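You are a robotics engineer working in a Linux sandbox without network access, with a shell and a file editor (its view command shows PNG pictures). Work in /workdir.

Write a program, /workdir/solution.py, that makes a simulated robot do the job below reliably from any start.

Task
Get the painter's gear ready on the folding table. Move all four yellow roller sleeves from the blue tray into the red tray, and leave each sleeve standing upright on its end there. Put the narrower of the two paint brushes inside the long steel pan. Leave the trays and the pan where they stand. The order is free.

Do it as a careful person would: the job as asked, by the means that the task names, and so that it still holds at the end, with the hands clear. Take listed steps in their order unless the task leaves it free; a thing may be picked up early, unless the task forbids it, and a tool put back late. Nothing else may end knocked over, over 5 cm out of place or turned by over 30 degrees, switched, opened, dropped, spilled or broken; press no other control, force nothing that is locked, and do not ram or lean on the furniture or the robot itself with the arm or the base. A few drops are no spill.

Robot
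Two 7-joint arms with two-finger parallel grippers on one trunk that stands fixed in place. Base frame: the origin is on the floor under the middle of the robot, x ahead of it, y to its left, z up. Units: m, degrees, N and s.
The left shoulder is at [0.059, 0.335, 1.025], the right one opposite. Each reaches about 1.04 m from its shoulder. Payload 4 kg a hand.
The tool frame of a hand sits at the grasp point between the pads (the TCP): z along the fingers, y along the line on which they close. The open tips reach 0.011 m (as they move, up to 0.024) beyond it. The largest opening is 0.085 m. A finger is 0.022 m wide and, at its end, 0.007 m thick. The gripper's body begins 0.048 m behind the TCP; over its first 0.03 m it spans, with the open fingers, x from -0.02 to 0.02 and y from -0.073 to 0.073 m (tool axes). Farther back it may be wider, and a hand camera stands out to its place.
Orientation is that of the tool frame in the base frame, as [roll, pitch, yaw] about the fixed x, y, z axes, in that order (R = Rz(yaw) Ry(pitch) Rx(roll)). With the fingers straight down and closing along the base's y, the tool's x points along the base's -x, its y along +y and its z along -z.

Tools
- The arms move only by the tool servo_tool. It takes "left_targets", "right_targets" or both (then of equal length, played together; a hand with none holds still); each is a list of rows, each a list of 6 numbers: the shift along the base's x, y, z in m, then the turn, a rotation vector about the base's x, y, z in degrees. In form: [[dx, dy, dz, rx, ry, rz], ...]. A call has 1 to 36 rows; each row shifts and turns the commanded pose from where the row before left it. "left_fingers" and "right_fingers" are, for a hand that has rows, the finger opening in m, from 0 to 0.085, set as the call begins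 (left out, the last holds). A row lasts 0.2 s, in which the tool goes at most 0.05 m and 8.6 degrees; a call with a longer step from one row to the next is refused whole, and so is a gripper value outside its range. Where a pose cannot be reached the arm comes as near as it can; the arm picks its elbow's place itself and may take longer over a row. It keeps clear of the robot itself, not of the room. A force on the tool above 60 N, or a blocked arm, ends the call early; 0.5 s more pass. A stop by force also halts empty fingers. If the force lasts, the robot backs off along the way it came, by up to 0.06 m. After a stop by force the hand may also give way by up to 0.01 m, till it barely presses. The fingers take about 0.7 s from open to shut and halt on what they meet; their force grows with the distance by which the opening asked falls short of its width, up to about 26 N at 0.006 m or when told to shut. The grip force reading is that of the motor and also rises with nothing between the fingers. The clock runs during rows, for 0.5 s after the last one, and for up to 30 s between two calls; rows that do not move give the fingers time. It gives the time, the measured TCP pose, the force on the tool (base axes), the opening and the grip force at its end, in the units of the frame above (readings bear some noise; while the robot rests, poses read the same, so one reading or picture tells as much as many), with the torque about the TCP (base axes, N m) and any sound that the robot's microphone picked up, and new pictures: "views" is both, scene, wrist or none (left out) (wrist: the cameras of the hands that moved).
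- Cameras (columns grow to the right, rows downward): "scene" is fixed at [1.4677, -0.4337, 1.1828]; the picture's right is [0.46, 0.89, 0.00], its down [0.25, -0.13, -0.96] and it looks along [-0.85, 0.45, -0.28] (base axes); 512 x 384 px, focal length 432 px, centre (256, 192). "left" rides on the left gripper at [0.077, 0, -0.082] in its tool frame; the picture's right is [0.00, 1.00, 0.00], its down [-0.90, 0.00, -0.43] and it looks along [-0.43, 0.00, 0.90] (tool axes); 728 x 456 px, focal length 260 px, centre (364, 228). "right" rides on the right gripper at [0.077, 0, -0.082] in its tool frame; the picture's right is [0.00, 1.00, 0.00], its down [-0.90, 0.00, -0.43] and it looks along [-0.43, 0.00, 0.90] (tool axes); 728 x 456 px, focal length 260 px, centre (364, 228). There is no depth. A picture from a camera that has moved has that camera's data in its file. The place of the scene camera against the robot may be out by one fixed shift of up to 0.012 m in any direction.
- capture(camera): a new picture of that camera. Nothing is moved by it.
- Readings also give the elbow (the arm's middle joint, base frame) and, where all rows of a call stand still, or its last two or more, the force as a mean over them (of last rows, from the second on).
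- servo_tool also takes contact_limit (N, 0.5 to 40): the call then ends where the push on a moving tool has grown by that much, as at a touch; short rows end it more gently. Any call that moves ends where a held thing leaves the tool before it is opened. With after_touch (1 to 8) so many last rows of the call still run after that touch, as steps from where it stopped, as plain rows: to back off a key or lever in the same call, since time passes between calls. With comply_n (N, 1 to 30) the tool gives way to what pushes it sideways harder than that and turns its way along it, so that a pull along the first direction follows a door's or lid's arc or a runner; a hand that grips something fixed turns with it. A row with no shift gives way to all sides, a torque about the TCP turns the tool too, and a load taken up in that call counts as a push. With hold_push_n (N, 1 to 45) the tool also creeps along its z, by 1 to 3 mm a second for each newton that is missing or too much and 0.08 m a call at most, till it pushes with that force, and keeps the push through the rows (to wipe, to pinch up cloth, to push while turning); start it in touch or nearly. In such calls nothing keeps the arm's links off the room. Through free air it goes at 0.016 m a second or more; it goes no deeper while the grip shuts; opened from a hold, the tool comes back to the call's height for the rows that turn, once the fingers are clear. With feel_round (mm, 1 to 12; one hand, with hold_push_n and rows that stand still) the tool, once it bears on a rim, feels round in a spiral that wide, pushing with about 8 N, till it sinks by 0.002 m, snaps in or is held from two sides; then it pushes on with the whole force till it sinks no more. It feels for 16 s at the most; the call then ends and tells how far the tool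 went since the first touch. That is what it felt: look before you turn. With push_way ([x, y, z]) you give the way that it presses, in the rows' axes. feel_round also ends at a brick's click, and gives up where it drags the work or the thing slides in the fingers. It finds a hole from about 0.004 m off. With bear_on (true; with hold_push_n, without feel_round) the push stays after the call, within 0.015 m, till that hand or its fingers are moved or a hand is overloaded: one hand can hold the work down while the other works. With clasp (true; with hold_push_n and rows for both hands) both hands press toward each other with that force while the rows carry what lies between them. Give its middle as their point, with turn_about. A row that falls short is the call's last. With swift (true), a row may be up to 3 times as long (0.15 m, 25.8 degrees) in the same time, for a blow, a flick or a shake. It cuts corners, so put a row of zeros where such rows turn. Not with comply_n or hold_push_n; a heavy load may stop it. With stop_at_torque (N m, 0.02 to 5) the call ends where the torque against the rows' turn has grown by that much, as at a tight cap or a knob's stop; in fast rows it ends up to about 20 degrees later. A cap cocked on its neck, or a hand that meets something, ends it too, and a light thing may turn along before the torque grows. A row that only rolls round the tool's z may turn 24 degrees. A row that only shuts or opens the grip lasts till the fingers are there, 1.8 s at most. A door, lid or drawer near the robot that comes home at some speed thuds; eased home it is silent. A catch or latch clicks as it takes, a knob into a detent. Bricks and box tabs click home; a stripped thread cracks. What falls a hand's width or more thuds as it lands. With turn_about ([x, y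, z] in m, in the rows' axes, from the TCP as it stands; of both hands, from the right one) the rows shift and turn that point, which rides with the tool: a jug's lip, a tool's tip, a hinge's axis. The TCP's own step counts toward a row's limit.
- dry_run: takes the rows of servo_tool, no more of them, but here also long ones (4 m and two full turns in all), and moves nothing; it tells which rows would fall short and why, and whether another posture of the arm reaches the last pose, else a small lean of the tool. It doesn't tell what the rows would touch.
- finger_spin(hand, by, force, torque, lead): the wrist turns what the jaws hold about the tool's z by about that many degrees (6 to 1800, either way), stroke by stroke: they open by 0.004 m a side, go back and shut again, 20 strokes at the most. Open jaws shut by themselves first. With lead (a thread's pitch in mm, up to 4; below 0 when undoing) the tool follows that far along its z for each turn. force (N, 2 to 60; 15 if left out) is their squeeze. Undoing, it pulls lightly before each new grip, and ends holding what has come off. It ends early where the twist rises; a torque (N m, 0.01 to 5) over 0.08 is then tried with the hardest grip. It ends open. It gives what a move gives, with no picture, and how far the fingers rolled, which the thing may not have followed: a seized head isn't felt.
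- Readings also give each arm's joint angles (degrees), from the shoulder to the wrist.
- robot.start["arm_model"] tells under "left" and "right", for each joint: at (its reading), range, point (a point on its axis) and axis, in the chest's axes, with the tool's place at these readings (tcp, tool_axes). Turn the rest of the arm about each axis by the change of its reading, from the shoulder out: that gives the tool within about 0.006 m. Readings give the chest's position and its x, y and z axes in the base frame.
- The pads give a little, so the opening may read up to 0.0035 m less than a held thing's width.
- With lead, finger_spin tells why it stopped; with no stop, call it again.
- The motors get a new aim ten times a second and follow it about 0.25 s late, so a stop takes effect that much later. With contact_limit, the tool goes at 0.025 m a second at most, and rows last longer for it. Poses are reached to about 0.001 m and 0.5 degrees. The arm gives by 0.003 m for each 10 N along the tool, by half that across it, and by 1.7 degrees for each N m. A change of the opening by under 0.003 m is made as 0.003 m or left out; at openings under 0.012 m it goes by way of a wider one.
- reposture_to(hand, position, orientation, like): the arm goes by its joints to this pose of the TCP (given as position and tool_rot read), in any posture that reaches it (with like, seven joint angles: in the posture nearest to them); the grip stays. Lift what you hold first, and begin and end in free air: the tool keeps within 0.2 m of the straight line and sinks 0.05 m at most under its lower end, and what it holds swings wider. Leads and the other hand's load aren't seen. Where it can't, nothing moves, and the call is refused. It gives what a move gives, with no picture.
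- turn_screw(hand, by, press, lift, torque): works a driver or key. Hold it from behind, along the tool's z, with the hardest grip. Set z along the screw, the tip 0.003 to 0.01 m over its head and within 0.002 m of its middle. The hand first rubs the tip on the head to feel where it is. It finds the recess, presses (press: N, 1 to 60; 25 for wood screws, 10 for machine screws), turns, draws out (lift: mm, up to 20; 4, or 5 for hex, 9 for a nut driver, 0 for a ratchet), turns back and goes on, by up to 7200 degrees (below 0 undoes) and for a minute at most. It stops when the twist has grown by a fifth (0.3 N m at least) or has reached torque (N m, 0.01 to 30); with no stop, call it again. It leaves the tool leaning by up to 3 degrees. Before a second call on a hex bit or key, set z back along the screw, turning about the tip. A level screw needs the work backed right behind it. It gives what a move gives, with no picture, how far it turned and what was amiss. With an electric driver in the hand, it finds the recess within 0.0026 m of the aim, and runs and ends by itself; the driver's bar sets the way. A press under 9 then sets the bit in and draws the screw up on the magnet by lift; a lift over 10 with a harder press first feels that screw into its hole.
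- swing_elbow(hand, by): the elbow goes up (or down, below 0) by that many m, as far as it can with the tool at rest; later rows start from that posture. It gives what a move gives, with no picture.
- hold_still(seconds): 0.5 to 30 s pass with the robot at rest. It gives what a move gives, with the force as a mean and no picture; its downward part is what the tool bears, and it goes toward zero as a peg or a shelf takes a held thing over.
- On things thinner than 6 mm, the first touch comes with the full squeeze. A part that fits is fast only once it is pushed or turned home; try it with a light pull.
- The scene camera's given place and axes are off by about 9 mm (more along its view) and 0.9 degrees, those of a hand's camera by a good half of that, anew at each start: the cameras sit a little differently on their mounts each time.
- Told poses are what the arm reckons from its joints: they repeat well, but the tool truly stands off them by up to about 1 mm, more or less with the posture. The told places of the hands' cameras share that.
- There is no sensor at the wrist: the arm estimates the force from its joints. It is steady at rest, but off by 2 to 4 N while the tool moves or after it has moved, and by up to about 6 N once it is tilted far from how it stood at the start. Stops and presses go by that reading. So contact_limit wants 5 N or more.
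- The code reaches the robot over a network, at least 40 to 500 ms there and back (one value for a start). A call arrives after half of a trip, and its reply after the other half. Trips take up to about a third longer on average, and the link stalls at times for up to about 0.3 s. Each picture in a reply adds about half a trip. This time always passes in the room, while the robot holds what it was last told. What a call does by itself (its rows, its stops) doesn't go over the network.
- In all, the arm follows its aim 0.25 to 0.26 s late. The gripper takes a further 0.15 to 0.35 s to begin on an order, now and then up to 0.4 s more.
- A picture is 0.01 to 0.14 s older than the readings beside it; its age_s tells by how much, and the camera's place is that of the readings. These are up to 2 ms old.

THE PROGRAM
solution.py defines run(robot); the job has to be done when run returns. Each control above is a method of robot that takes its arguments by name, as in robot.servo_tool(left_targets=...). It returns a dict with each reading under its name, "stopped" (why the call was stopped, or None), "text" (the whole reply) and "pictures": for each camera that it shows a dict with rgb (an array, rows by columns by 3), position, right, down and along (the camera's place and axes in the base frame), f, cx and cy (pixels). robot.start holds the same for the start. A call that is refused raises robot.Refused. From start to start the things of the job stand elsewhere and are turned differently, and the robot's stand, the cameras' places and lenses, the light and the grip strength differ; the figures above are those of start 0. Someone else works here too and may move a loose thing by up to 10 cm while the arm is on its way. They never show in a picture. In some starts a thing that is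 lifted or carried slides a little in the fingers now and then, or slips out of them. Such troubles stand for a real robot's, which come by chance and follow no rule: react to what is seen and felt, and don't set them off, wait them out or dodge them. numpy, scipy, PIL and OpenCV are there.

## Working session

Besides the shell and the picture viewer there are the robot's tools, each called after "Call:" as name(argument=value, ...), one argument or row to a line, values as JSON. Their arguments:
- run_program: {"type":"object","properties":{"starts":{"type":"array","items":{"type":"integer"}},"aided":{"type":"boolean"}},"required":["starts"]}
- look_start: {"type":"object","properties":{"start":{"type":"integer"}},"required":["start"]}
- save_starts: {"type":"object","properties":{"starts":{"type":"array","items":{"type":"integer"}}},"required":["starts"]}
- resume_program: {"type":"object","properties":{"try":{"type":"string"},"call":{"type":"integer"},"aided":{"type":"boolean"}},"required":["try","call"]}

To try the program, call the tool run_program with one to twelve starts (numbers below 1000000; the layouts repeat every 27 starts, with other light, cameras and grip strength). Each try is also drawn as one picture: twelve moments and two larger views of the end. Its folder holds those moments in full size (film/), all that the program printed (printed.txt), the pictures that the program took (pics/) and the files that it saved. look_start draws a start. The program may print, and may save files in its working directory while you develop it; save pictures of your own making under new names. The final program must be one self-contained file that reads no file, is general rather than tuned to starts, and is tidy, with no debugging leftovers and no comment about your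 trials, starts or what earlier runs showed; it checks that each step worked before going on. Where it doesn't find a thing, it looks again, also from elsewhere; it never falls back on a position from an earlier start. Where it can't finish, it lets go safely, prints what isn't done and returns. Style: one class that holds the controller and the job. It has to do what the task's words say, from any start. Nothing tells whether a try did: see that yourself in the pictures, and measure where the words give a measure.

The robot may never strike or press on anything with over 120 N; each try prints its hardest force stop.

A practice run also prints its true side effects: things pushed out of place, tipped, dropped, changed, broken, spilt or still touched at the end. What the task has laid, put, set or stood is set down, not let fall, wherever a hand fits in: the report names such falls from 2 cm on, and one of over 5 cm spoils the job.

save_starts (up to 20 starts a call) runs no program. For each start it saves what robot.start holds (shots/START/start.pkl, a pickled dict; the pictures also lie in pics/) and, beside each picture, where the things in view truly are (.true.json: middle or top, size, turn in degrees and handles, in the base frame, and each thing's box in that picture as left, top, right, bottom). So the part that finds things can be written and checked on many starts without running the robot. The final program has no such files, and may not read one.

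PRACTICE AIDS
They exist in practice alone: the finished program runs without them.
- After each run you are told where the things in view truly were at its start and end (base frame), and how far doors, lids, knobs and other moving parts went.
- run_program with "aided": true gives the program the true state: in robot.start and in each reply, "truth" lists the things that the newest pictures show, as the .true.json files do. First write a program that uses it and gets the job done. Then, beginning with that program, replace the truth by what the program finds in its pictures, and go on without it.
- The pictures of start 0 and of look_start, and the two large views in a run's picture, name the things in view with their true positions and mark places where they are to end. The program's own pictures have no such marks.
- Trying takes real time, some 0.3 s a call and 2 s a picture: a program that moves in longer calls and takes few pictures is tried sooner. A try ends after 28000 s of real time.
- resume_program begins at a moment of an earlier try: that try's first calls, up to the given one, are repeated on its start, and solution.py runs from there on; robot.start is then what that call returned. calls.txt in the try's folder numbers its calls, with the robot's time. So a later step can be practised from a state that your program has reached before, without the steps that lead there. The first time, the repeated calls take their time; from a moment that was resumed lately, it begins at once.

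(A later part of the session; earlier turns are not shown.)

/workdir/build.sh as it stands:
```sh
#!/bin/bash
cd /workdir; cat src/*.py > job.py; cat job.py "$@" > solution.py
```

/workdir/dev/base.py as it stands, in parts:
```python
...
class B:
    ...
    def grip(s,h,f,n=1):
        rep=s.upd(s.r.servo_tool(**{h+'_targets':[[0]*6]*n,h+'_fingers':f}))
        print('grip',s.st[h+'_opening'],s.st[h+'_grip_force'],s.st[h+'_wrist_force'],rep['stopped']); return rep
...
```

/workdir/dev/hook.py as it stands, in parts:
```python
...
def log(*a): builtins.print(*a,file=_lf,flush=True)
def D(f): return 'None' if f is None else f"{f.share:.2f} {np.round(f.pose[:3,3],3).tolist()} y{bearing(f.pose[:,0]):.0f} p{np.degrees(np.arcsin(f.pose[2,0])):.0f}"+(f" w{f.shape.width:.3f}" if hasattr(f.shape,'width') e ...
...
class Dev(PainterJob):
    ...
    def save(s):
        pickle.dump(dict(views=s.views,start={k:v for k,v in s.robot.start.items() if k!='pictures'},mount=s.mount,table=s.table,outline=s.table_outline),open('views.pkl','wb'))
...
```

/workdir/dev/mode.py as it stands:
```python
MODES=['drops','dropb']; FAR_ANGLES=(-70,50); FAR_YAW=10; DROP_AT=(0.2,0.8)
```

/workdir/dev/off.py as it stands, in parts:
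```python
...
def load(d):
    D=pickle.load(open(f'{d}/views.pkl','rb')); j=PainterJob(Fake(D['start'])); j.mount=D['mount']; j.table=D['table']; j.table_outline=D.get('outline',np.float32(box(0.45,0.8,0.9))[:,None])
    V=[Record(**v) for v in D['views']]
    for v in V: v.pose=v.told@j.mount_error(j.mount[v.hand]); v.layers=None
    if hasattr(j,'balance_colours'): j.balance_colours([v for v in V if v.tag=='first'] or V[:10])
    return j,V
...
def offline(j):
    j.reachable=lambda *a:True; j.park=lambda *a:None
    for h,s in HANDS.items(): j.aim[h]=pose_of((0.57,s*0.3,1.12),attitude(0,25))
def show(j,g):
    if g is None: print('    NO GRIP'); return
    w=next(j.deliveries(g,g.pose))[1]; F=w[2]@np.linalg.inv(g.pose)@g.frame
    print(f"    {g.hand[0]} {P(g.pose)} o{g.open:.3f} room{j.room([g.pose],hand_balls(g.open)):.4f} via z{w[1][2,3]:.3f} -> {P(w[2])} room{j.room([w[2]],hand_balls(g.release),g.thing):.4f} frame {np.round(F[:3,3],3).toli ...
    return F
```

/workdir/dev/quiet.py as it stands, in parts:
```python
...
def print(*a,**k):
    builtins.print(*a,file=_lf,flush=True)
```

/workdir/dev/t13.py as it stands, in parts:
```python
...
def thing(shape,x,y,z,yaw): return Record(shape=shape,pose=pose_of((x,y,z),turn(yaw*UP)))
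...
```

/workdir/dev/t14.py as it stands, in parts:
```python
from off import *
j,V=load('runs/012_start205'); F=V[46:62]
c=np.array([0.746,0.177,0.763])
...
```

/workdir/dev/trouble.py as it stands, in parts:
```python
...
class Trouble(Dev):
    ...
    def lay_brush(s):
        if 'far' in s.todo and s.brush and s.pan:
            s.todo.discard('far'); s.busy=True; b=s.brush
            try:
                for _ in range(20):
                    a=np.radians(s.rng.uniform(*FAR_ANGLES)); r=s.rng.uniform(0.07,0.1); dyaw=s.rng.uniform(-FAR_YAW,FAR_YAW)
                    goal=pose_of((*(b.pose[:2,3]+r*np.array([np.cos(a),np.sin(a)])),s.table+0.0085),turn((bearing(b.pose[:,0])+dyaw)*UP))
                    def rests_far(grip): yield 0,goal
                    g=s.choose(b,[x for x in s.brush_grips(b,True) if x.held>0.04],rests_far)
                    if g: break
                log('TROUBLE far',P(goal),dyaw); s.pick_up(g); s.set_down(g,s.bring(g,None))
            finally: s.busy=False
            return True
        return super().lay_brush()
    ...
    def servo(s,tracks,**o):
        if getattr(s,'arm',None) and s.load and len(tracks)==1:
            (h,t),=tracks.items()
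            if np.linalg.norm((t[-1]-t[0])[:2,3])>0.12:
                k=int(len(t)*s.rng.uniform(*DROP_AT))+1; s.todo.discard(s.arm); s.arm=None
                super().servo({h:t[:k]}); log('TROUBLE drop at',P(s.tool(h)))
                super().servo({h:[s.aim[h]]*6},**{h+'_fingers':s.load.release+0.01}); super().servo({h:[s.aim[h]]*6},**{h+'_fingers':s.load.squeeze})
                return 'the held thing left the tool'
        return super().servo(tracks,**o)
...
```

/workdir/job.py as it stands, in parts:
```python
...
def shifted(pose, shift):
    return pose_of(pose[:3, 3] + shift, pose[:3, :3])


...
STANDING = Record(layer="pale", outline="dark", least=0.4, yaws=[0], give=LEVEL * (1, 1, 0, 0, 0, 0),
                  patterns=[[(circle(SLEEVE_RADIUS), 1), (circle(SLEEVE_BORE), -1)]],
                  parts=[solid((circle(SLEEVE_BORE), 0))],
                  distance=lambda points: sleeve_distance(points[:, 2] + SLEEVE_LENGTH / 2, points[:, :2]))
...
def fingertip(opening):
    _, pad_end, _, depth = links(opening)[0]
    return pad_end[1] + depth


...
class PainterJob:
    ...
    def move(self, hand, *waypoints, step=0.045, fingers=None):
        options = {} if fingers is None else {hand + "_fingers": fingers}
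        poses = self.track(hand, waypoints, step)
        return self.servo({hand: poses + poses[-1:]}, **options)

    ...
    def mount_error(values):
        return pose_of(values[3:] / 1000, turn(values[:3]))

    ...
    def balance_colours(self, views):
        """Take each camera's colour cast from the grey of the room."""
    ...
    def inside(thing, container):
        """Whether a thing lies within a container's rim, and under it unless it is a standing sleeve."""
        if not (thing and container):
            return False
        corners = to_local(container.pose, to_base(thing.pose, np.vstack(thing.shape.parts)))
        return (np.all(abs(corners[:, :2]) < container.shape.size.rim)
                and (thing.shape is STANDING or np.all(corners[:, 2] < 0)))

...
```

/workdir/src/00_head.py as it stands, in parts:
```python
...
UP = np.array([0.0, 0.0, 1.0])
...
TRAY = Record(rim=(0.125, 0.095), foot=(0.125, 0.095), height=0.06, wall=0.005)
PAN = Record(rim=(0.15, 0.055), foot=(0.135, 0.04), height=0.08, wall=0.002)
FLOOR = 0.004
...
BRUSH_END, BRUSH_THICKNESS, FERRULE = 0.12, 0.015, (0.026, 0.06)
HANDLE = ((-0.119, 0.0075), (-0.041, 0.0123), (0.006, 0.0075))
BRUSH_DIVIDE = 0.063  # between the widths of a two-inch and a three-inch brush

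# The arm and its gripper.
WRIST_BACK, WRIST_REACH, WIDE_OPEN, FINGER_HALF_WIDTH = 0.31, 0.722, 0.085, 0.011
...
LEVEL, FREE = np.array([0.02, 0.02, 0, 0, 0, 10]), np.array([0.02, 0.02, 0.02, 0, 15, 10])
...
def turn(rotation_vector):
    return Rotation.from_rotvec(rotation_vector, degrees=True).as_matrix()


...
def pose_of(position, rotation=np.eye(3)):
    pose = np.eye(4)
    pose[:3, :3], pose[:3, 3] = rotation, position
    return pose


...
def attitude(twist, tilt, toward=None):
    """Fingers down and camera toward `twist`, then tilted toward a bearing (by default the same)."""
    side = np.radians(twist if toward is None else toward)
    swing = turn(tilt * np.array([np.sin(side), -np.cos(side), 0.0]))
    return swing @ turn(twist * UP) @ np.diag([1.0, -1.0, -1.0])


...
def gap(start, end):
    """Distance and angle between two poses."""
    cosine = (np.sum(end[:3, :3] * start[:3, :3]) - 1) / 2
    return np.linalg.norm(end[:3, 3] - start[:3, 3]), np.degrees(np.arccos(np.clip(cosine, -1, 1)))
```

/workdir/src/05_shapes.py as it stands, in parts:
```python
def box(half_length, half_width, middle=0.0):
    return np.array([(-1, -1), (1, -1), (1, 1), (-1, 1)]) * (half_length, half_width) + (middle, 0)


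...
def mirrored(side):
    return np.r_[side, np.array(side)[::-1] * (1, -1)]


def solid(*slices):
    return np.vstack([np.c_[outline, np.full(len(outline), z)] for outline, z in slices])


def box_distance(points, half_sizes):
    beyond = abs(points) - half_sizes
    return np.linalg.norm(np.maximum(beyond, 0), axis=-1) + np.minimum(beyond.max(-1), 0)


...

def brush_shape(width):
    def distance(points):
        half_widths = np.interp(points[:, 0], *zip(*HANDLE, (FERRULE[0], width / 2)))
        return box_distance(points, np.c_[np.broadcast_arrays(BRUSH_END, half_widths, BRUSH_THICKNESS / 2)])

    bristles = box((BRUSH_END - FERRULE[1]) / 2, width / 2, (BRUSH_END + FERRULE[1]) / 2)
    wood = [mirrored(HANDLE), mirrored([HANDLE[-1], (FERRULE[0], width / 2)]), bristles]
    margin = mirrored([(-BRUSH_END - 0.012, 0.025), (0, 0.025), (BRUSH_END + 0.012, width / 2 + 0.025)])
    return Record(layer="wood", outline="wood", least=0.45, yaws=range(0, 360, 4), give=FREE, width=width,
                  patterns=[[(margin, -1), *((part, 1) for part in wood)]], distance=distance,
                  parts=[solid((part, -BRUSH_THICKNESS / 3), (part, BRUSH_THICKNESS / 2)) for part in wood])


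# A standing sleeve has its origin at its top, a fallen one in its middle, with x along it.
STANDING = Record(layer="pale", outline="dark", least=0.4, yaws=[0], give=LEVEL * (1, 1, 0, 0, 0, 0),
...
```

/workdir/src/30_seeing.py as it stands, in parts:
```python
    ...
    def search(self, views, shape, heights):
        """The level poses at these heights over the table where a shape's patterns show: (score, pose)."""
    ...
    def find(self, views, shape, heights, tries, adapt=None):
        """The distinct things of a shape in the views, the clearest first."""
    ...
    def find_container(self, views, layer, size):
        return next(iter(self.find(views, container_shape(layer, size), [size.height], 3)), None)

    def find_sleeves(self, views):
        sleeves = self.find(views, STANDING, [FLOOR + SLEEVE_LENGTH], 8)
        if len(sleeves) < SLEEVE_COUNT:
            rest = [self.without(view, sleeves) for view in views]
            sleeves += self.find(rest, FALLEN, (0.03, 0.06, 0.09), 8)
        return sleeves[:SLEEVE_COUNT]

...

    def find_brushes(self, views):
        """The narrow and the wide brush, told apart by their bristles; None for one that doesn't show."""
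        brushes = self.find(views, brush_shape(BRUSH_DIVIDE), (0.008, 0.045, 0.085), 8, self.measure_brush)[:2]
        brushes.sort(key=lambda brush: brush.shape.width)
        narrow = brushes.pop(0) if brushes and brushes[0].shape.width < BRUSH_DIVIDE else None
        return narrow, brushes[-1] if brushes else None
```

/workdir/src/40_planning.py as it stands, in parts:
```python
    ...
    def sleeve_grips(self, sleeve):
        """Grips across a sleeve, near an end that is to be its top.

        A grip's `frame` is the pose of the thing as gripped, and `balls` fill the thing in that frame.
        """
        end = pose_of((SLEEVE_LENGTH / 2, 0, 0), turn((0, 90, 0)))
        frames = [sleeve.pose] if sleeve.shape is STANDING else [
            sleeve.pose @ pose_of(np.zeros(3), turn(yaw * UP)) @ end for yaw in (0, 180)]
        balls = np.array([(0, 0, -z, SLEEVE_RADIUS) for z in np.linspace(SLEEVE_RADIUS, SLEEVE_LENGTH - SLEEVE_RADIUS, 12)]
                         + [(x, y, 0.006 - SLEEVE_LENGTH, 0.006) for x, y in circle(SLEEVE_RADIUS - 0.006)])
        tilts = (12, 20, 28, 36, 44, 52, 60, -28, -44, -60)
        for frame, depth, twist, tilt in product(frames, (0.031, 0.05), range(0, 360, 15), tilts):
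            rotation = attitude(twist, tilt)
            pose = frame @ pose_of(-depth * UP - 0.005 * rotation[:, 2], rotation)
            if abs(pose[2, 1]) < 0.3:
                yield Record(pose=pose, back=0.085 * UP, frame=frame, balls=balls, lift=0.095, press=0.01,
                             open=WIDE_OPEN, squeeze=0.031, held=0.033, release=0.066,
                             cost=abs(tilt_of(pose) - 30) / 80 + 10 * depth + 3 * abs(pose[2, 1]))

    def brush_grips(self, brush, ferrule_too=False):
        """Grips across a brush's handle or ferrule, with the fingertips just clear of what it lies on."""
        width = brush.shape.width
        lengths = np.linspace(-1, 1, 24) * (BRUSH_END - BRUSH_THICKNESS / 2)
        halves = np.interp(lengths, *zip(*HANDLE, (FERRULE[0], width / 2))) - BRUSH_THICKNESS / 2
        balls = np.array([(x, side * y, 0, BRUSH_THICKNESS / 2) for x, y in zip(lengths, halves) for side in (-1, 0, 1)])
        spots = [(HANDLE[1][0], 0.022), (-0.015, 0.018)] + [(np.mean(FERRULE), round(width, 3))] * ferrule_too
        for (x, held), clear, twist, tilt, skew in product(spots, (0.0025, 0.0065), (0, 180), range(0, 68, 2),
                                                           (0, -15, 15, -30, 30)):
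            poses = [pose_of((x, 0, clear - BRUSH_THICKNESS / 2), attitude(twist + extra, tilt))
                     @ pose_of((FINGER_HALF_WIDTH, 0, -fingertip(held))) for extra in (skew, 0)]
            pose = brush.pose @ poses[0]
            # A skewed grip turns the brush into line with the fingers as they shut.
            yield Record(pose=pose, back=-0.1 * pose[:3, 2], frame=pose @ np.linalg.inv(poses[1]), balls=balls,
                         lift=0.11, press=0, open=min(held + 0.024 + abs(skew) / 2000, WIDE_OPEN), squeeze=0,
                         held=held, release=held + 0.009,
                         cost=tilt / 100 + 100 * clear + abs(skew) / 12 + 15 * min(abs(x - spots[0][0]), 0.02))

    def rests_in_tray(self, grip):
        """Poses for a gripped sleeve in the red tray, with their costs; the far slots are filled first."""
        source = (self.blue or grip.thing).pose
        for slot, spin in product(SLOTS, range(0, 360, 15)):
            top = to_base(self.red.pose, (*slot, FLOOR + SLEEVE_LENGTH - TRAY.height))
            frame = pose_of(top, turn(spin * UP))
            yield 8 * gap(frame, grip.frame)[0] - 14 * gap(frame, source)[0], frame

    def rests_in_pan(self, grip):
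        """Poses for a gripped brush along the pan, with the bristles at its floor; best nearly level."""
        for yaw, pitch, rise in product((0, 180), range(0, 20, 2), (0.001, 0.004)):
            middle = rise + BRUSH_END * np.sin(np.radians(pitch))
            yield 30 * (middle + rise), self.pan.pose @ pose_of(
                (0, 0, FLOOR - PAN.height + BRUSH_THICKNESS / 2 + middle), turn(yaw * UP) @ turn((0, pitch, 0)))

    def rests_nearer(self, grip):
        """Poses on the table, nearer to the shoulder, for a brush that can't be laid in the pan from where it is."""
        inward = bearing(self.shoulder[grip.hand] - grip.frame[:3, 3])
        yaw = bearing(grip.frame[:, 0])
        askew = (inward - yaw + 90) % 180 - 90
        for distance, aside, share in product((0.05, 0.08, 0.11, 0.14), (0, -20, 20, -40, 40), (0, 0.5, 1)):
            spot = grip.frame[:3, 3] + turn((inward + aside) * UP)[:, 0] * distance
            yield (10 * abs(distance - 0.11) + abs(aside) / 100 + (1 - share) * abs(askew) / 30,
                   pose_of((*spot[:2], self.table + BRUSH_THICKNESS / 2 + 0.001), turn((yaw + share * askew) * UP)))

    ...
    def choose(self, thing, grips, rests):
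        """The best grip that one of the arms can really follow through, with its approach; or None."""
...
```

View /workdir/m.png

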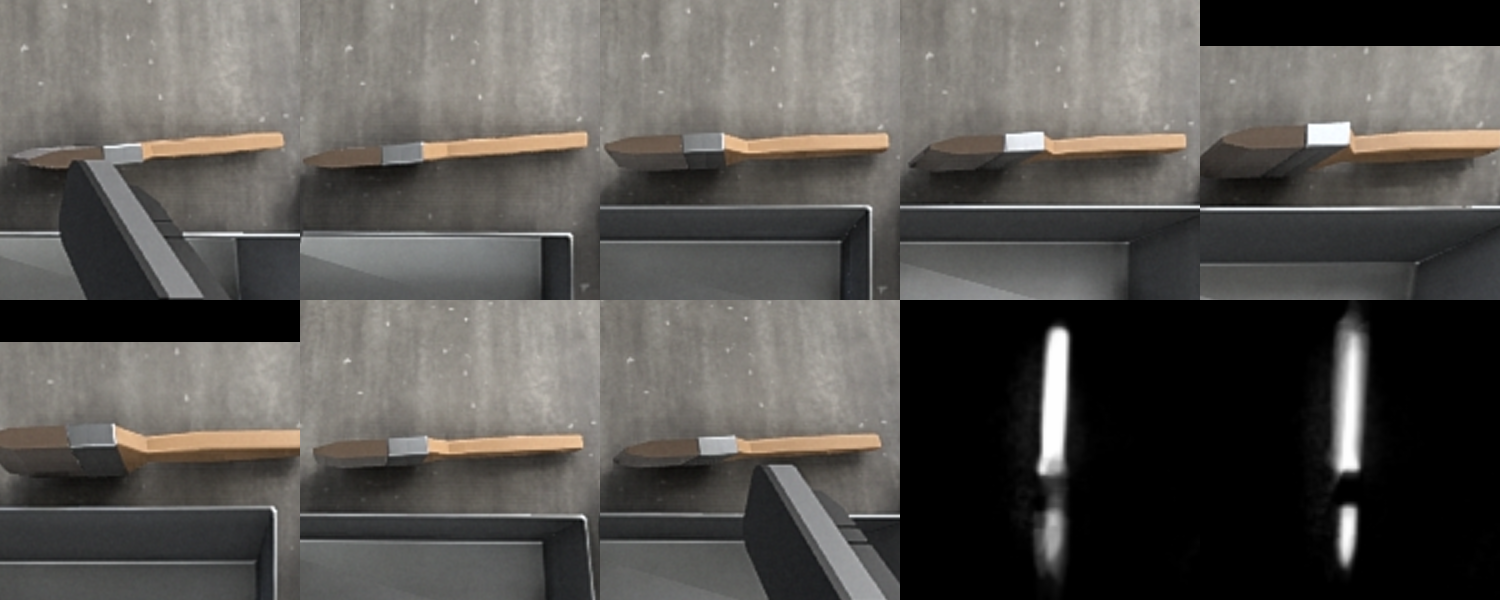

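```bash
cd /workdir; cp -r src src_bak1; python3 - <<'E'
import re
def sub(f,a,b):
    s=open(f).read(); assert s.count(a)==1,(f,a,s.count(a)); open(f,'w').write(s.replace(a,b))
sub('src/00_head.py','BRUSH_DIVIDE = 0.063  # between the widths of a two-inch and a three-inch brush\n','BRUSH_WIDTHS = 0.051, 0.076\n')
s=open('src/05_shapes.py').read()
a=s.index('def brush_shape'); b=s.index('# A standing sleeve')
s=s[:a]+'''def brush_shape(width, on_edge=False):
    """A brush that lies flat or on its edge, with z up either way."""
    axes = [0, 2, 1] if on_edge else [0, 1, 2]

    def half_sizes(x):
        half_widths = np.interp(x, *zip(*HANDLE, (FERRULE[0], width / 2)))
        return np.stack(np.broadcast_arrays(BRUSH_END, half_widths, BRUSH_THICKNESS / 2), -1)[..., axes]

    wood = [mirrored(HANDLE), mirrored([HANDLE[-1], (FERRULE[0], width / 2)]),
            mirrored([(FERRULE[1], width / 2), (BRUSH_END, width / 2)])]
    limit = half_sizes(BRUSH_END)[:2]
    margin = mirrored([(-BRUSH_END - 0.012, 0.025), (0, 0.025), (BRUSH_END + 0.012, limit[1] + 0.025)])
    patterns = [[(margin, -1), *((np.clip(part, -limit, limit), 1) for part in wood)]]
    if on_edge:
        patterns.append([(box(half_length, limit[1], np.mean(FERRULE)), value)
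                         for half_length, value in ((0.045, 1), (0.012, -1))])
    return Record(layer="wood", outline="wood", least=0.45, yaws=range(0, 360, 4), give=FREE, width=width,
                  patterns=patterns, half_sizes=half_sizes,
                  parts=[solid((part, -BRUSH_THICKNESS / 3), (part, BRUSH_THICKNESS / 2))[:, axes] for part in wood],
                  distance=lambda points: box_distance(points, half_sizes(points[:, 0])))


'''+s[b:]
open('src/05_shapes.py','w').write(s)
s=open('src/30_seeing.py').read()
a=s.index('    def find_brushes')
s=s[:a]+'''    def find_brushes(self, views):
        """The narrow and the wide brush, told apart by their bristles; None for one that doesn't show."""
        divide = np.mean(BRUSH_WIDTHS)
        brushes = self.find(views, brush_shape(divide), (0.008, 0.045, 0.085), 8, self.measure_brush)[:2]
        brushes.sort(key=lambda brush: brush.shape.width)
        narrow = brushes.pop(0) if brushes and brushes[0].shape.width < divide else None
        wide = brushes[-1] if brushes else None
        if wide and not narrow:
            upright = self.find(views, brush_shape(BRUSH_WIDTHS[0], on_edge=True), (0.025, 0.04), 4)
            narrow = next((brush for brush in upright if gap(brush.pose, wide.pose)[0] > 0.04), None)
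        return narrow, wide
'''
open('src/30_seeing.py','w').write(s)
s=open('src/40_planning.py').read()
a=s.index('    def brush_grips'); b=s.index('    def rests_in_tray')
s=s[:a]+'''    def brush_grips(self, brush, ferrule_too=False):
        """Grips across a brush's handle or ferrule, with the fingertips just clear of what it lies on."""
        radius, half_sizes = BRUSH_THICKNESS / 2, brush.shape.half_sizes
        balls = np.array([(x, *side * (half_sizes(x)[1:] - radius), radius)
                          for x in np.linspace(-1, 1, 24) * (BRUSH_END - radius) for side in (-1, 0, 1)])
        spots = [HANDLE[1][0], -0.015] + [np.mean(FERRULE)] * ferrule_too
        for x, clear, twist, tilt, skew in product(spots, (0.0025, 0.0065), (0, 180), range(0, 68, 2),
                                                   (0, -15, 15, -30, 30)):
            held = round(2 * half_sizes(x)[1] - 0.002, 3)
            poses = [pose_of((x, 0, clear - radius), attitude(twist + extra, tilt))
                     @ pose_of((FINGER_HALF_WIDTH, 0, -fingertip(held))) for extra in (skew, 0)]
            pose = brush.pose @ poses[0]
            # A skewed grip turns the brush into line with the fingers as they shut.
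            yield Record(pose=pose, back=-0.1 * pose[:3, 2], frame=pose @ np.linalg.inv(poses[1]), balls=balls,
                         lift=0.11, press=0, open=min(held + 0.024 + abs(skew) / 2000, WIDE_OPEN), squeeze=0,
                         held=held, release=held + 0.009,
                         cost=tilt / 100 + 100 * clear + abs(skew) / 12 + 15 * min(abs(x - spots[0]), 0.02))

'''+s[b:]
open('src/40_planning.py','w').write(s)
sub('src/40_planning.py','''        for yaw, pitch, rise in product((0, 180), range(0, 20, 2), (0.001, 0.004)):
            middle = rise + BRUSH_END * np.sin(np.radians(pitch))
            yield 30 * (middle + rise), self.pan.pose @ pose_of(
                (0, 0, FLOOR - PAN.height + BRUSH_THICKNESS / 2 + middle), turn(yaw * UP) @ turn((0, pitch, 0)))
''','''        lying = FLOOR - PAN.height + grip.thing.shape.half_sizes(BRUSH_END)[2]
        for yaw, pitch, rise in product((0, 180), range(0, 20, 2), (0.001, 0.004)):
            middle = rise + BRUSH_END * np.sin(np.radians(pitch))
            rest = pose_of((0, 0, lying + middle), turn(yaw * UP) @ turn((0, pitch, 0)))
            yield 30 * (middle + rise), self.pan.pose @ rest
''')
sub('src/40_planning.py','''        askew = (inward - yaw + 90) % 180 - 90
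''','''        askew = (inward - yaw + 90) % 180 - 90
        height = self.table + grip.thing.shape.half_sizes(BRUSH_END)[2] + 0.001
''')
sub('src/40_planning.py','pose_of((*spot[:2], self.table + BRUSH_THICKNESS / 2 + 0.001), turn(','pose_of((*spot[:2], height), turn(')
sub('src/40_planning.py','lift=0.095','lift=0.11')
E
./build.sh dev/hook.py dev/plain.py
cat > dev/t15.py <<'E'
from off import *
from multiprocessing import Pool
cv2.setNumThreads(1)
j,V=load('runs/012_start205')
for F in (V[46:54],V[46:62],V[62:70],V[78:86]):
    sh=brush_shape(0.051,True); print([(round(float(s),2),np.round(p[:3,3],3).tolist()) for s,p in j.search(F,sh,(0.025,0.04))])
    b,w=j.find_brushes(F); print(D(b),'|',D(w))
j.red,j.blue=(j.find_container(F,c,TRAY) for c in ('red','blue')); j.pan=j.find_container(F,'steel',PAN); j.sleeves=j.find_sleeves(F); j.brush,j.wide_brush=b,w; j.high=1.12
offline(j); show(j,j.choose(b,j.brush_grips(b),j.rests_in_pan))
def one(d):
    j,V=load(d); F=V[10:18]; sh=brush_shape(0.051,True)
    return d[5:],[(round(float(s),2),np.round(p[:2,3],2).tolist()) for s,p in j.search(F,sh,(0.025,0.04))][:4],[D(x) for x in j.find(F,sh,(0.025,0.04),4)]
for r in Pool(2).imap(one,sorted(glob.glob('runs/01[012]_*'))): print(*r)
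E
python3 dev/t15.py
```

```text
[(0.68, [0.748, 0.174, 0.78]), (0.48, [0.904, -0.078, 0.765]), (0.48, [0.745, 0.177, 0.765])]
0.70 [0.748, 0.175, 0.767] y95 p7 w0.051 | 0.73 [0.908, -0.081, 0.748] y168 p0 w0.072
[(0.66, [0.745, 0.174, 0.78]), (0.5, [0.748, 0.171, 0.765]), (0.46, [0.901, -0.078, 0.765])]
0.73 [0.749, 0.175, 0.767] y94 p6 w0.051 | 0.73 [0.909, -0.082, 0.748] y168 p0 w0.072
[(0.67, [0.748, 0.174, 0.78]), (0.48, [0.904, -0.078, 0.765]), (0.47, [0.745, 0.177, 0.765])]
0.70 [0.748, 0.175, 0.767] y95 p7 w0.051 | 0.72 [0.908, -0.081, 0.748] y168 p0 w0.073
[(0.68, [0.748, 0.174, 0.78]), (0.48, [0.745, 0.177, 0.765]), (0.47, [0.904, -0.078, 0.765])]
0.68 [0.748, 0.175, 0.767] y94 p7 w0.051 | 0.73 [0.908, -0.082, 0.748] y168 p0 w0.072
    l [0.752, 0.125, 0.782] tw-86 ti1 o0.037 room0.0073 via z0.902 -> [0.634, 0.183, 0.792] tw-89 ti8 room0.0077 frame [0.634, 0.232, 0.771] p-0
010_start101 [(0.53, [0.9, 0.16]), (0.46, [0.9, -0.03])] ['0.56 [0.902, 0.169, 0.745] y147 p-4 w0.051']
010_start102 [(0.56, [0.9, 0.26]), (0.48, [0.9, 0.07]), (0.46, [1.13, 0.74])] []
010_start103 [(0.55, [0.9, 0.22]), (0.46, [0.9, 0.02])] []
010_start104 [(0.53, [0.89, 0.11]), (0.47, [0.9, -0.08])] []
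010_start105 [(0.53, [0.9, 0.16])] []
010_start106 [(0.53, [0.89, 0.26])] []
010_start107 [(0.53, [0.89, 0.16]), (0.47, [0.9, -0.04])] []
010_start108 [(0.52, [0.89, 0.16])] []
010_start109 [(0.54, [0.9, 0.16]), (0.49, [0.9, -0.03])] []
010_start110 [(0.54, [0.9, 0.27]), (0.46, [1.13, 0.74])] []
010_start111 [(0.55, [0.9, 0.26]), (0.47, [0.9, 0.08])] []
010_start112 [(0.54, [0.9, 0.21]), (0.48, [0.9, 0.02])] ['0.57 [0.896, 0.208, 0.756] y153 p2 w0.051']
011_start117 [(0.52, [0.89, 0.06]), (0.45, [0.9, -0.13])] ['0.57 [0.894, 0.057, 0.765] y153 p5 w0.051']
011_start120 [(0.53, [0.94, 0.11])] []
011_start121 [(0.52, [0.9, 0.22])] []
011_start122 [(0.54, [0.9, 0.16]), (0.45, [0.9, -0.04])] []
011_start147 [(0.52, [0.94, 0.11]), (0.48, [0.95, -0.09])] []
011_start174 [(0.5, [0.94, 0.11])] []
012_start201 [(0.49, [0.94, 0.12])] []
012_start202 [(0.54, [0.9, 0.22])] []
012_start203 [(0.54, [0.9, 0.17]), (0.48, [0.9, -0.03])] ['0.56 [0.901, 0.169, 0.745] y146 p-4 w0.051']
012_start204 [(0.53, [0.9, 0.22]), (0.47, [0.9, 0.02])] []
012_start205 [(0.54, [0.9, 0.11]), (0.48, [0.9, -0.08])] []
012_start206 [(0.51, [0.89, 0.16])] []
```

```bash
cd /workdir; grep -nE ' 26[0-9]\.| 25[5-9]\.' runs/012_start205/calls.txt | cut -c1-150 | head -20; head -3 runs/012_start205/calls.txt | cut -c1-200
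cat > dev/resume.py <<'E'
RES='/workdir/runs/012_start205/views.pkl'
def run(robot):
    Dd=pickle.load(open(RES,'rb')); st=dict(Dd['start']); st.update(robot.start); robot.start.update(st)
    j=Dev(robot); j.mount=Dd['mount']; j.table=Dd['table']; j.table_outline=Dd['outline']; j.high=j.table+0.38
    j.balance_colours([Record(**{**v,'pose':v['told']@j.mount_error(j.mount[v['hand']])}) for v in Dd['views'][:10]])
    j.is_stood=lambda s: s.shape is STANDING and j.inside(s,j.red)
    try: j.run()
    finally: j.save(); log('END',j.state['clock'])
E
./build.sh dev/hook.py dev/resume.py
```

```text
141:141 256.1 s servo_tool
142:142 258.6 s servo_tool
143:143 261.2 s servo_tool
144:144 262.5 s servo_tool
145:145 264.8 s servo_tool
146:146 269.1 s servo_tool
147:147 269.4 s capture
148:148 269.7 s capture
1 1.5 s servo_tool
2 5.0 s servo_tool
3 5.2 s capture
```

Call:
resume_program(
  try="012_start205",
  call=145,
  aided=true,
)

```text
start 205: the program ran to its end; ended at 377 s after 46 calls; force stops 0; side effects: none; picture: runs/013_start205/film.png
truly, at the start (base frame, m): roller sleeve middle [0.595, -0.16, 0.859], turned 0.0 degrees; brass tee bin top [0.64, -0.38, 0.744], turned 0.0 degrees; roller sleeve middle [0.595, -0.04, 0.859], turned 0.0 degrees; roller sleeve middle [0.685, -0.16, 0.859], turned 0.0 degrees; roller sleeve middle [0.685, -0.04, 0.859], turned 0.0 degrees; sash brush middle [0.898, 0.115, 0.748], turned 150.0 degrees; mud pan middle [0.63, 0.23, 0.78], turned 90.0 degrees; brass tee bin middle [0.64, -0.38, 0.77], turned 0.0 degrees; copper elbow bin middle [0.64, -0.1, 0.77], turned 0.0 degrees
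truly, at the end (base frame, m): roller sleeve middle [0.593, -0.442, 0.859], turned 0.0 degrees; brass tee bin top [0.64, -0.38, 0.744], turned 0.0 degrees; roller sleeve middle [0.594, -0.313, 0.859], turned 0.0 degrees; roller sleeve middle [0.683, -0.443, 0.859], turned 0.0 degrees; roller sleeve middle [0.685, -0.314, 0.859], turned 0.0 degrees; sash brush middle [0.633, 0.23, 0.767], turned 90.0 degrees; mud pan middle [0.63, 0.23, 0.78], turned 90.0 degrees; brass tee bin middle [0.64, -0.38, 0.77], turned 0.0 degrees
truly, parts that move: heat pump remote power button slides from 0 (shut) to 3 (open) mm: -0 at the start, -0 to -0 on the way, -0 at the end; heat pump remote cooler button slides from 0 (shut) to 3 (open) mm: -0 at the start, -0 to -0 on the way, -0 at the end
Done.
```

```bash
cd /workdir; python3 - <<'E'
s=open('dev/trouble.py').read()
a="super().servo({h:[s.aim[h]]*6},**{h+'_fingers':s.load.release+0.01}); "
assert a in s
s=s.replace(a,a+"s.move(h,shifted(s.aim[h],0.05*UP*bool(s.load.press))); ")
s=s.replace("if g: break\n","if g: break\n")
open('dev/trouble.py','w').write(s)
E
echo "MODES=['far','dropb']; FAR_ANGLES=(60,290); FAR_YAW=25; DROP_AT=(0.2,0.7)" > dev/mode.py; ./build.sh dev/hook.py dev/mode.py dev/trouble.py
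```

```text
(no output)
```

Call:
run_program(
  starts=[211,212,213,214,215,216,217,218],
  aided=true,
)

```text
start 211: the program ran to its end; ended at 320 s after 162 calls; force stops 0; side effects: none; picture: runs/014_start211/film.png
truly, at the start (base frame, m): roller sleeve middle [0.595, -0.06, 0.859], turned 0.0 degrees; brass tee bin top [0.64, -0.28, 0.744], turned 0.0 degrees; roller sleeve middle [0.595, 0.06, 0.859], turned 0.0 degrees; roller sleeve middle [0.685, -0.06, 0.859], turned 0.0 degrees; roller sleeve middle [0.685, 0.06, 0.859], turned 0.0 degrees; sash brush middle [0.898, 0.215, 0.748], turned 150.0 degrees; mud pan middle [0.63, 0.33, 0.78], turned 90.0 degrees; copper elbow bin middle [0.64, 0.0, 0.77], turned 0.0 degrees; brass tee bin middle [0.64, -0.28, 0.77], turned 0.0 degrees
truly, at the end (base frame, m): roller sleeve middle [0.593, -0.343, 0.859], turned 0.0 degrees; roller sleeve middle [0.592, -0.215, 0.859], turned 0.0 degrees; roller sleeve middle [0.685, -0.343, 0.859], turned 0.0 degrees; roller sleeve middle [0.685, -0.216, 0.859], turned 0.0 degrees; sash brush middle [0.623, 0.32, 0.752], turned 81.0 degrees; mud pan middle [0.63, 0.329, 0.78], turned 90.0 degrees
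Looking again: the left hand lost what it held
Done.

start 212: the program ran to its end; ended at 370 s after 192 calls; force stops 0; side effects: none; picture: runs/014_start212/film.png
truly, at the start (base frame, m): roller sleeve middle [0.595, -0.16, 0.859], turned 0.0 degrees; brass tee bin top [0.64, -0.38, 0.744], turned 0.0 degrees; roller sleeve middle [0.595, -0.04, 0.859], turned 0.0 degrees; roller sleeve middle [0.685, -0.16, 0.859], turned 0.0 degrees; roller sleeve middle [0.685, -0.04, 0.859], turned 0.0 degrees; sash brush middle [0.898, 0.115, 0.748], turned 150.0 degrees; mud pan middle [0.63, 0.23, 0.78], turned 90.0 degrees; brass tee bin middle [0.64, -0.38, 0.77], turned 0.0 degrees; copper elbow bin middle [0.64, -0.1, 0.77], turned 0.0 degrees
truly, at the end (base frame, m): roller sleeve middle [0.594, -0.443, 0.859], turned 0.0 degrees; roller sleeve middle [0.595, -0.314, 0.859], turned 0.0 degrees; roller sleeve middle [0.686, -0.444, 0.859], turned 0.0 degrees; roller sleeve middle [0.686, -0.316, 0.859], turned 0.0 degrees; sash brush middle [0.626, 0.228, 0.752], turned 90.0 degrees; mud pan middle [0.63, 0.23, 0.78], turned 90.0 degrees; brass tee bin middle [0.64, -0.38, 0.77], turned 0.0 degrees
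Looking again: the left hand lost what it held
Done.

start 213: the program ran to its end; ended at 371 s after 195 calls; force stops 0; side effects: none; picture: runs/014_start213/film.png
truly, at the start (base frame, m): roller sleeve middle [0.595, -0.11, 0.859], turned 0.0 degrees; brass tee bin top [0.64, -0.33, 0.744], turned 0.0 degrees; roller sleeve middle [0.595, 0.01, 0.859], turned 0.0 degrees; roller sleeve middle [0.685, -0.11, 0.859], turned 0.0 degrees; roller sleeve middle [0.685, 0.01, 0.859], turned 0.0 degrees; sash brush middle [0.898, 0.165, 0.748], turned 150.0 degrees; mud pan middle [0.63, 0.28, 0.78], turned 90.0 degrees; brass tee bin middle [0.64, -0.33, 0.77], turned 0.0 degrees; copper elbow bin middle [0.64, -0.05, 0.77], turned 0.0 degrees
truly, at the end (base frame, m): roller sleeve middle [0.593, -0.393, 0.859], turned 0.0 degrees; roller sleeve middle [0.593, -0.265, 0.859], turned 0.0 degrees; roller sleeve middle [0.683, -0.394, 0.859], turned 0.0 degrees; roller sleeve middle [0.684, -0.266, 0.859], turned 0.0 degrees; sash brush middle [0.625, 0.28, 0.752], turned 92.0 degrees; mud pan middle [0.626, 0.281, 0.78], turned 91.0 degrees
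truly, parts that move: heat pump remote power button slides from 0 (shut) to 3 (open) mm: -0 at the start, -0 to -0 on the way, -0 at the end; heat pump remote warmer button slides from 0 (shut) to 3 (open) mm: -0 at the start, -0 to -0 on the way, -0 at the end
Looking again: the left hand lost what it held
Done.

start 214: the program ran to its end; ended at 344 s after 187 calls; force stops 0; side effects: none; picture: runs/014_start214/film.png
truly, at the start (base frame, m): roller sleeve middle [0.595, -0.01, 0.859], turned 0.0 degrees; brass tee bin top [0.64, -0.23, 0.744], turned 0.0 degrees; roller sleeve middle [0.595, 0.11, 0.859], turned 0.0 degrees; roller sleeve middle [0.685, -0.01, 0.859], turned 0.0 degrees; roller sleeve middle [0.685, 0.11, 0.859], turned 0.0 degrees; sash brush middle [0.898, 0.265, 0.748], turned 150.0 degrees; mud pan middle [0.63, 0.38, 0.78], turned 90.0 degrees; brass tee bin middle [0.64, -0.23, 0.77], turned 0.0 degrees
truly, at the end (base frame, m): roller sleeve middle [0.595, -0.295, 0.859], turned 0.0 degrees; brass tee bin top [0.64, -0.23, 0.744], turned 0.0 degrees; roller sleeve middle [0.594, -0.166, 0.859], turned 0.0 degrees; roller sleeve middle [0.686, -0.295, 0.859], turned -1.0 degrees; roller sleeve middle [0.686, -0.166, 0.859], turned 0.0 degrees; sash brush middle [0.63, 0.375, 0.752], turned 90.0 degrees; mud pan middle [0.629, 0.38, 0.78], turned 90.0 degrees
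truly, parts that move: heat pump remote power button slides from 0 (shut) to 3 (open) mm: -0 at the start, -0 to -0 on the way, -0 at the end; heat pump remote warmer button slides from 0 (shut) to 3 (open) mm: -0 at the start, -0 to -0 on the way, -0 at the end; heat pump remote cooler button slides from 0 (shut) to 3 (open) mm: -0 at the start, -0 to -0 on the way, -0 at the end
Looking again: the thing to be picked up isn't where it was
Looking again: the left hand lost what it held
Done.

start 215: the program ran to its end; ended at 397 s after 199 calls; force stops 0; side effects: none; picture: runs/014_start215/film.png
truly, at the start (base frame, m): roller sleeve middle [0.595, -0.11, 0.859], turned 0.0 degrees; brass tee bin top [0.64, -0.33, 0.744], turned 0.0 degrees; roller sleeve middle [0.595, 0.01, 0.859], turned 0.0 degrees; roller sleeve middle [0.685, -0.11, 0.859], turned 0.0 degrees; roller sleeve middle [0.685, 0.01, 0.859], turned 0.0 degrees; sash brush middle [0.898, 0.165, 0.748], turned 150.0 degrees; mud pan middle [0.63, 0.28, 0.78], turned 90.0 degrees; copper elbow bin middle [0.64, -0.05, 0.77], turned 0.0 degrees
truly, at the end (base frame, m): roller sleeve middle [0.593, -0.393, 0.859], turned 0.0 degrees; roller sleeve middle [0.594, -0.264, 0.859], turned 0.0 degrees; roller sleeve middle [0.682, -0.393, 0.859], turned 0.0 degrees; roller sleeve middle [0.683, -0.266, 0.859], turned 0.0 degrees; sash brush middle [0.616, 0.276, 0.752], turned 87.0 degrees; mud pan middle [0.616, 0.279, 0.78], turned 86.0 degrees
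Looking again: the left hand lost what it held
Done.

start 216: the program ran to its end; ended at 331 s after 184 calls; force stops 0; side effects: none; picture: runs/014_start216/film.png
truly, at the start (base frame, m): roller sleeve middle [0.595, -0.11, 0.859], turned 0.0 degrees; brass tee bin top [0.64, -0.33, 0.744], turned 0.0 degrees; roller sleeve middle [0.595, 0.01, 0.859], turned 0.0 degrees; roller sleeve middle [0.685, -0.11, 0.859], turned 0.0 degrees; roller sleeve middle [0.685, 0.01, 0.859], turned 0.0 degrees; sash brush middle [0.898, 0.165, 0.748], turned 150.0 degrees; mud pan middle [0.63, 0.28, 0.78], turned 90.0 degrees; brass tee bin middle [0.64, -0.33, 0.77], turned 0.0 degrees; copper elbow bin middle [0.64, -0.05, 0.77], turned 0.0 degrees
truly, at the end (base frame, m): roller sleeve middle [0.595, -0.393, 0.859], turned 0.0 degrees; roller sleeve middle [0.594, -0.265, 0.859], turned 0.0 degrees; roller sleeve middle [0.685, -0.393, 0.859], turned 0.0 degrees; roller sleeve middle [0.685, -0.267, 0.859], turned 0.0 degrees; sash brush middle [0.625, 0.279, 0.752], turned 92.0 degrees; mud pan middle [0.624, 0.281, 0.78], turned 92.0 degrees
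truly, parts that move: tape measure hook slides from 0 (shut) to 70 (open) mm: -0 at the start, -0 to -0 on the way, -0 at the end; heat pump remote power button slides from 0 (shut) to 3 (open) mm: -0 at the start, -0 to -0 on the way, -0 at the end; heat pump remote warmer button slides from 0 (shut) to 3 (open) mm: -0 at the start, -0 to -0 on the way, -0 at the end
Looking again: the thing to be picked up isn't where it was
Looking again: the left hand lost what it held
Done.

start 217: the program ran to its end; ended at 344 s after 194 calls; force stops 0; side effects: none; picture: runs/014_start217/film.png
truly, at the start (base frame, m): roller sleeve middle [0.595, -0.11, 0.859], turned 0.0 degrees; brass tee bin top [0.64, -0.33, 0.744], turned 0.0 degrees; roller sleeve middle [0.595, 0.01, 0.859], turned 0.0 degrees; roller sleeve middle [0.685, -0.11, 0.859], turned 0.0 degrees; roller sleeve middle [0.685, 0.01, 0.859], turned 0.0 degrees; sash brush middle [0.898, 0.165, 0.748], turned 150.0 degrees; mud pan middle [0.63, 0.28, 0.78], turned 90.0 degrees; copper elbow bin middle [0.64, -0.05, 0.77], turned 0.0 degrees; brass tee bin middle [0.64, -0.33, 0.77], turned 0.0 degrees
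truly, at the end (base frame, m): roller sleeve middle [0.594, -0.393, 0.859], turned 0.0 degrees; roller sleeve middle [0.596, -0.264, 0.859], turned 0.0 degrees; roller sleeve middle [0.684, -0.393, 0.859], turned 0.0 degrees; roller sleeve middle [0.685, -0.265, 0.859], turned 0.0 degrees; sash brush middle [0.63, 0.279, 0.752], turned 90.0 degrees; mud pan middle [0.63, 0.28, 0.78], turned 90.0 degrees
Looking again: the left hand lost what it held
Done.

start 218: the program ran to its end; ended at 370 s after 192 calls; force stops 0; side effects: none; picture: runs/014_start218/film.png
truly, at the start (base frame, m): roller sleeve middle [0.595, -0.01, 0.859], turned 0.0 degrees; brass tee bin top [0.64, -0.23, 0.744], turned 0.0 degrees; roller sleeve middle [0.595, 0.11, 0.859], turned 0.0 degrees; roller sleeve middle [0.685, -0.01, 0.859], turned 0.0 degrees; roller sleeve middle [0.685, 0.11, 0.859], turned 0.0 degrees; sash brush middle [0.898, 0.265, 0.748], turned 150.0 degrees; mud pan middle [0.63, 0.38, 0.78], turned 90.0 degrees; copper elbow bin middle [0.64, 0.05, 0.77], turned 0.0 degrees; brass tee bin middle [0.64, -0.23, 0.77], turned 0.0 degrees
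truly, at the end (base frame, m): roller sleeve middle [0.594, -0.295, 0.859], turned 0.0 degrees; brass tee bin top [0.64, -0.23, 0.744], turned 0.0 degrees; roller sleeve middle [0.595, -0.166, 0.859], turned 0.0 degrees; roller sleeve middle [0.685, -0.294, 0.859], turned 0.0 degrees; roller sleeve middle [0.685, -0.166, 0.859], turned 0.0 degrees; sash brush middle [0.632, 0.375, 0.752], turned 90.0 degrees; mud pan middle [0.63, 0.38, 0.78], turned 90.0 degrees
Looking again: the left hand lost what it held
Done.
```

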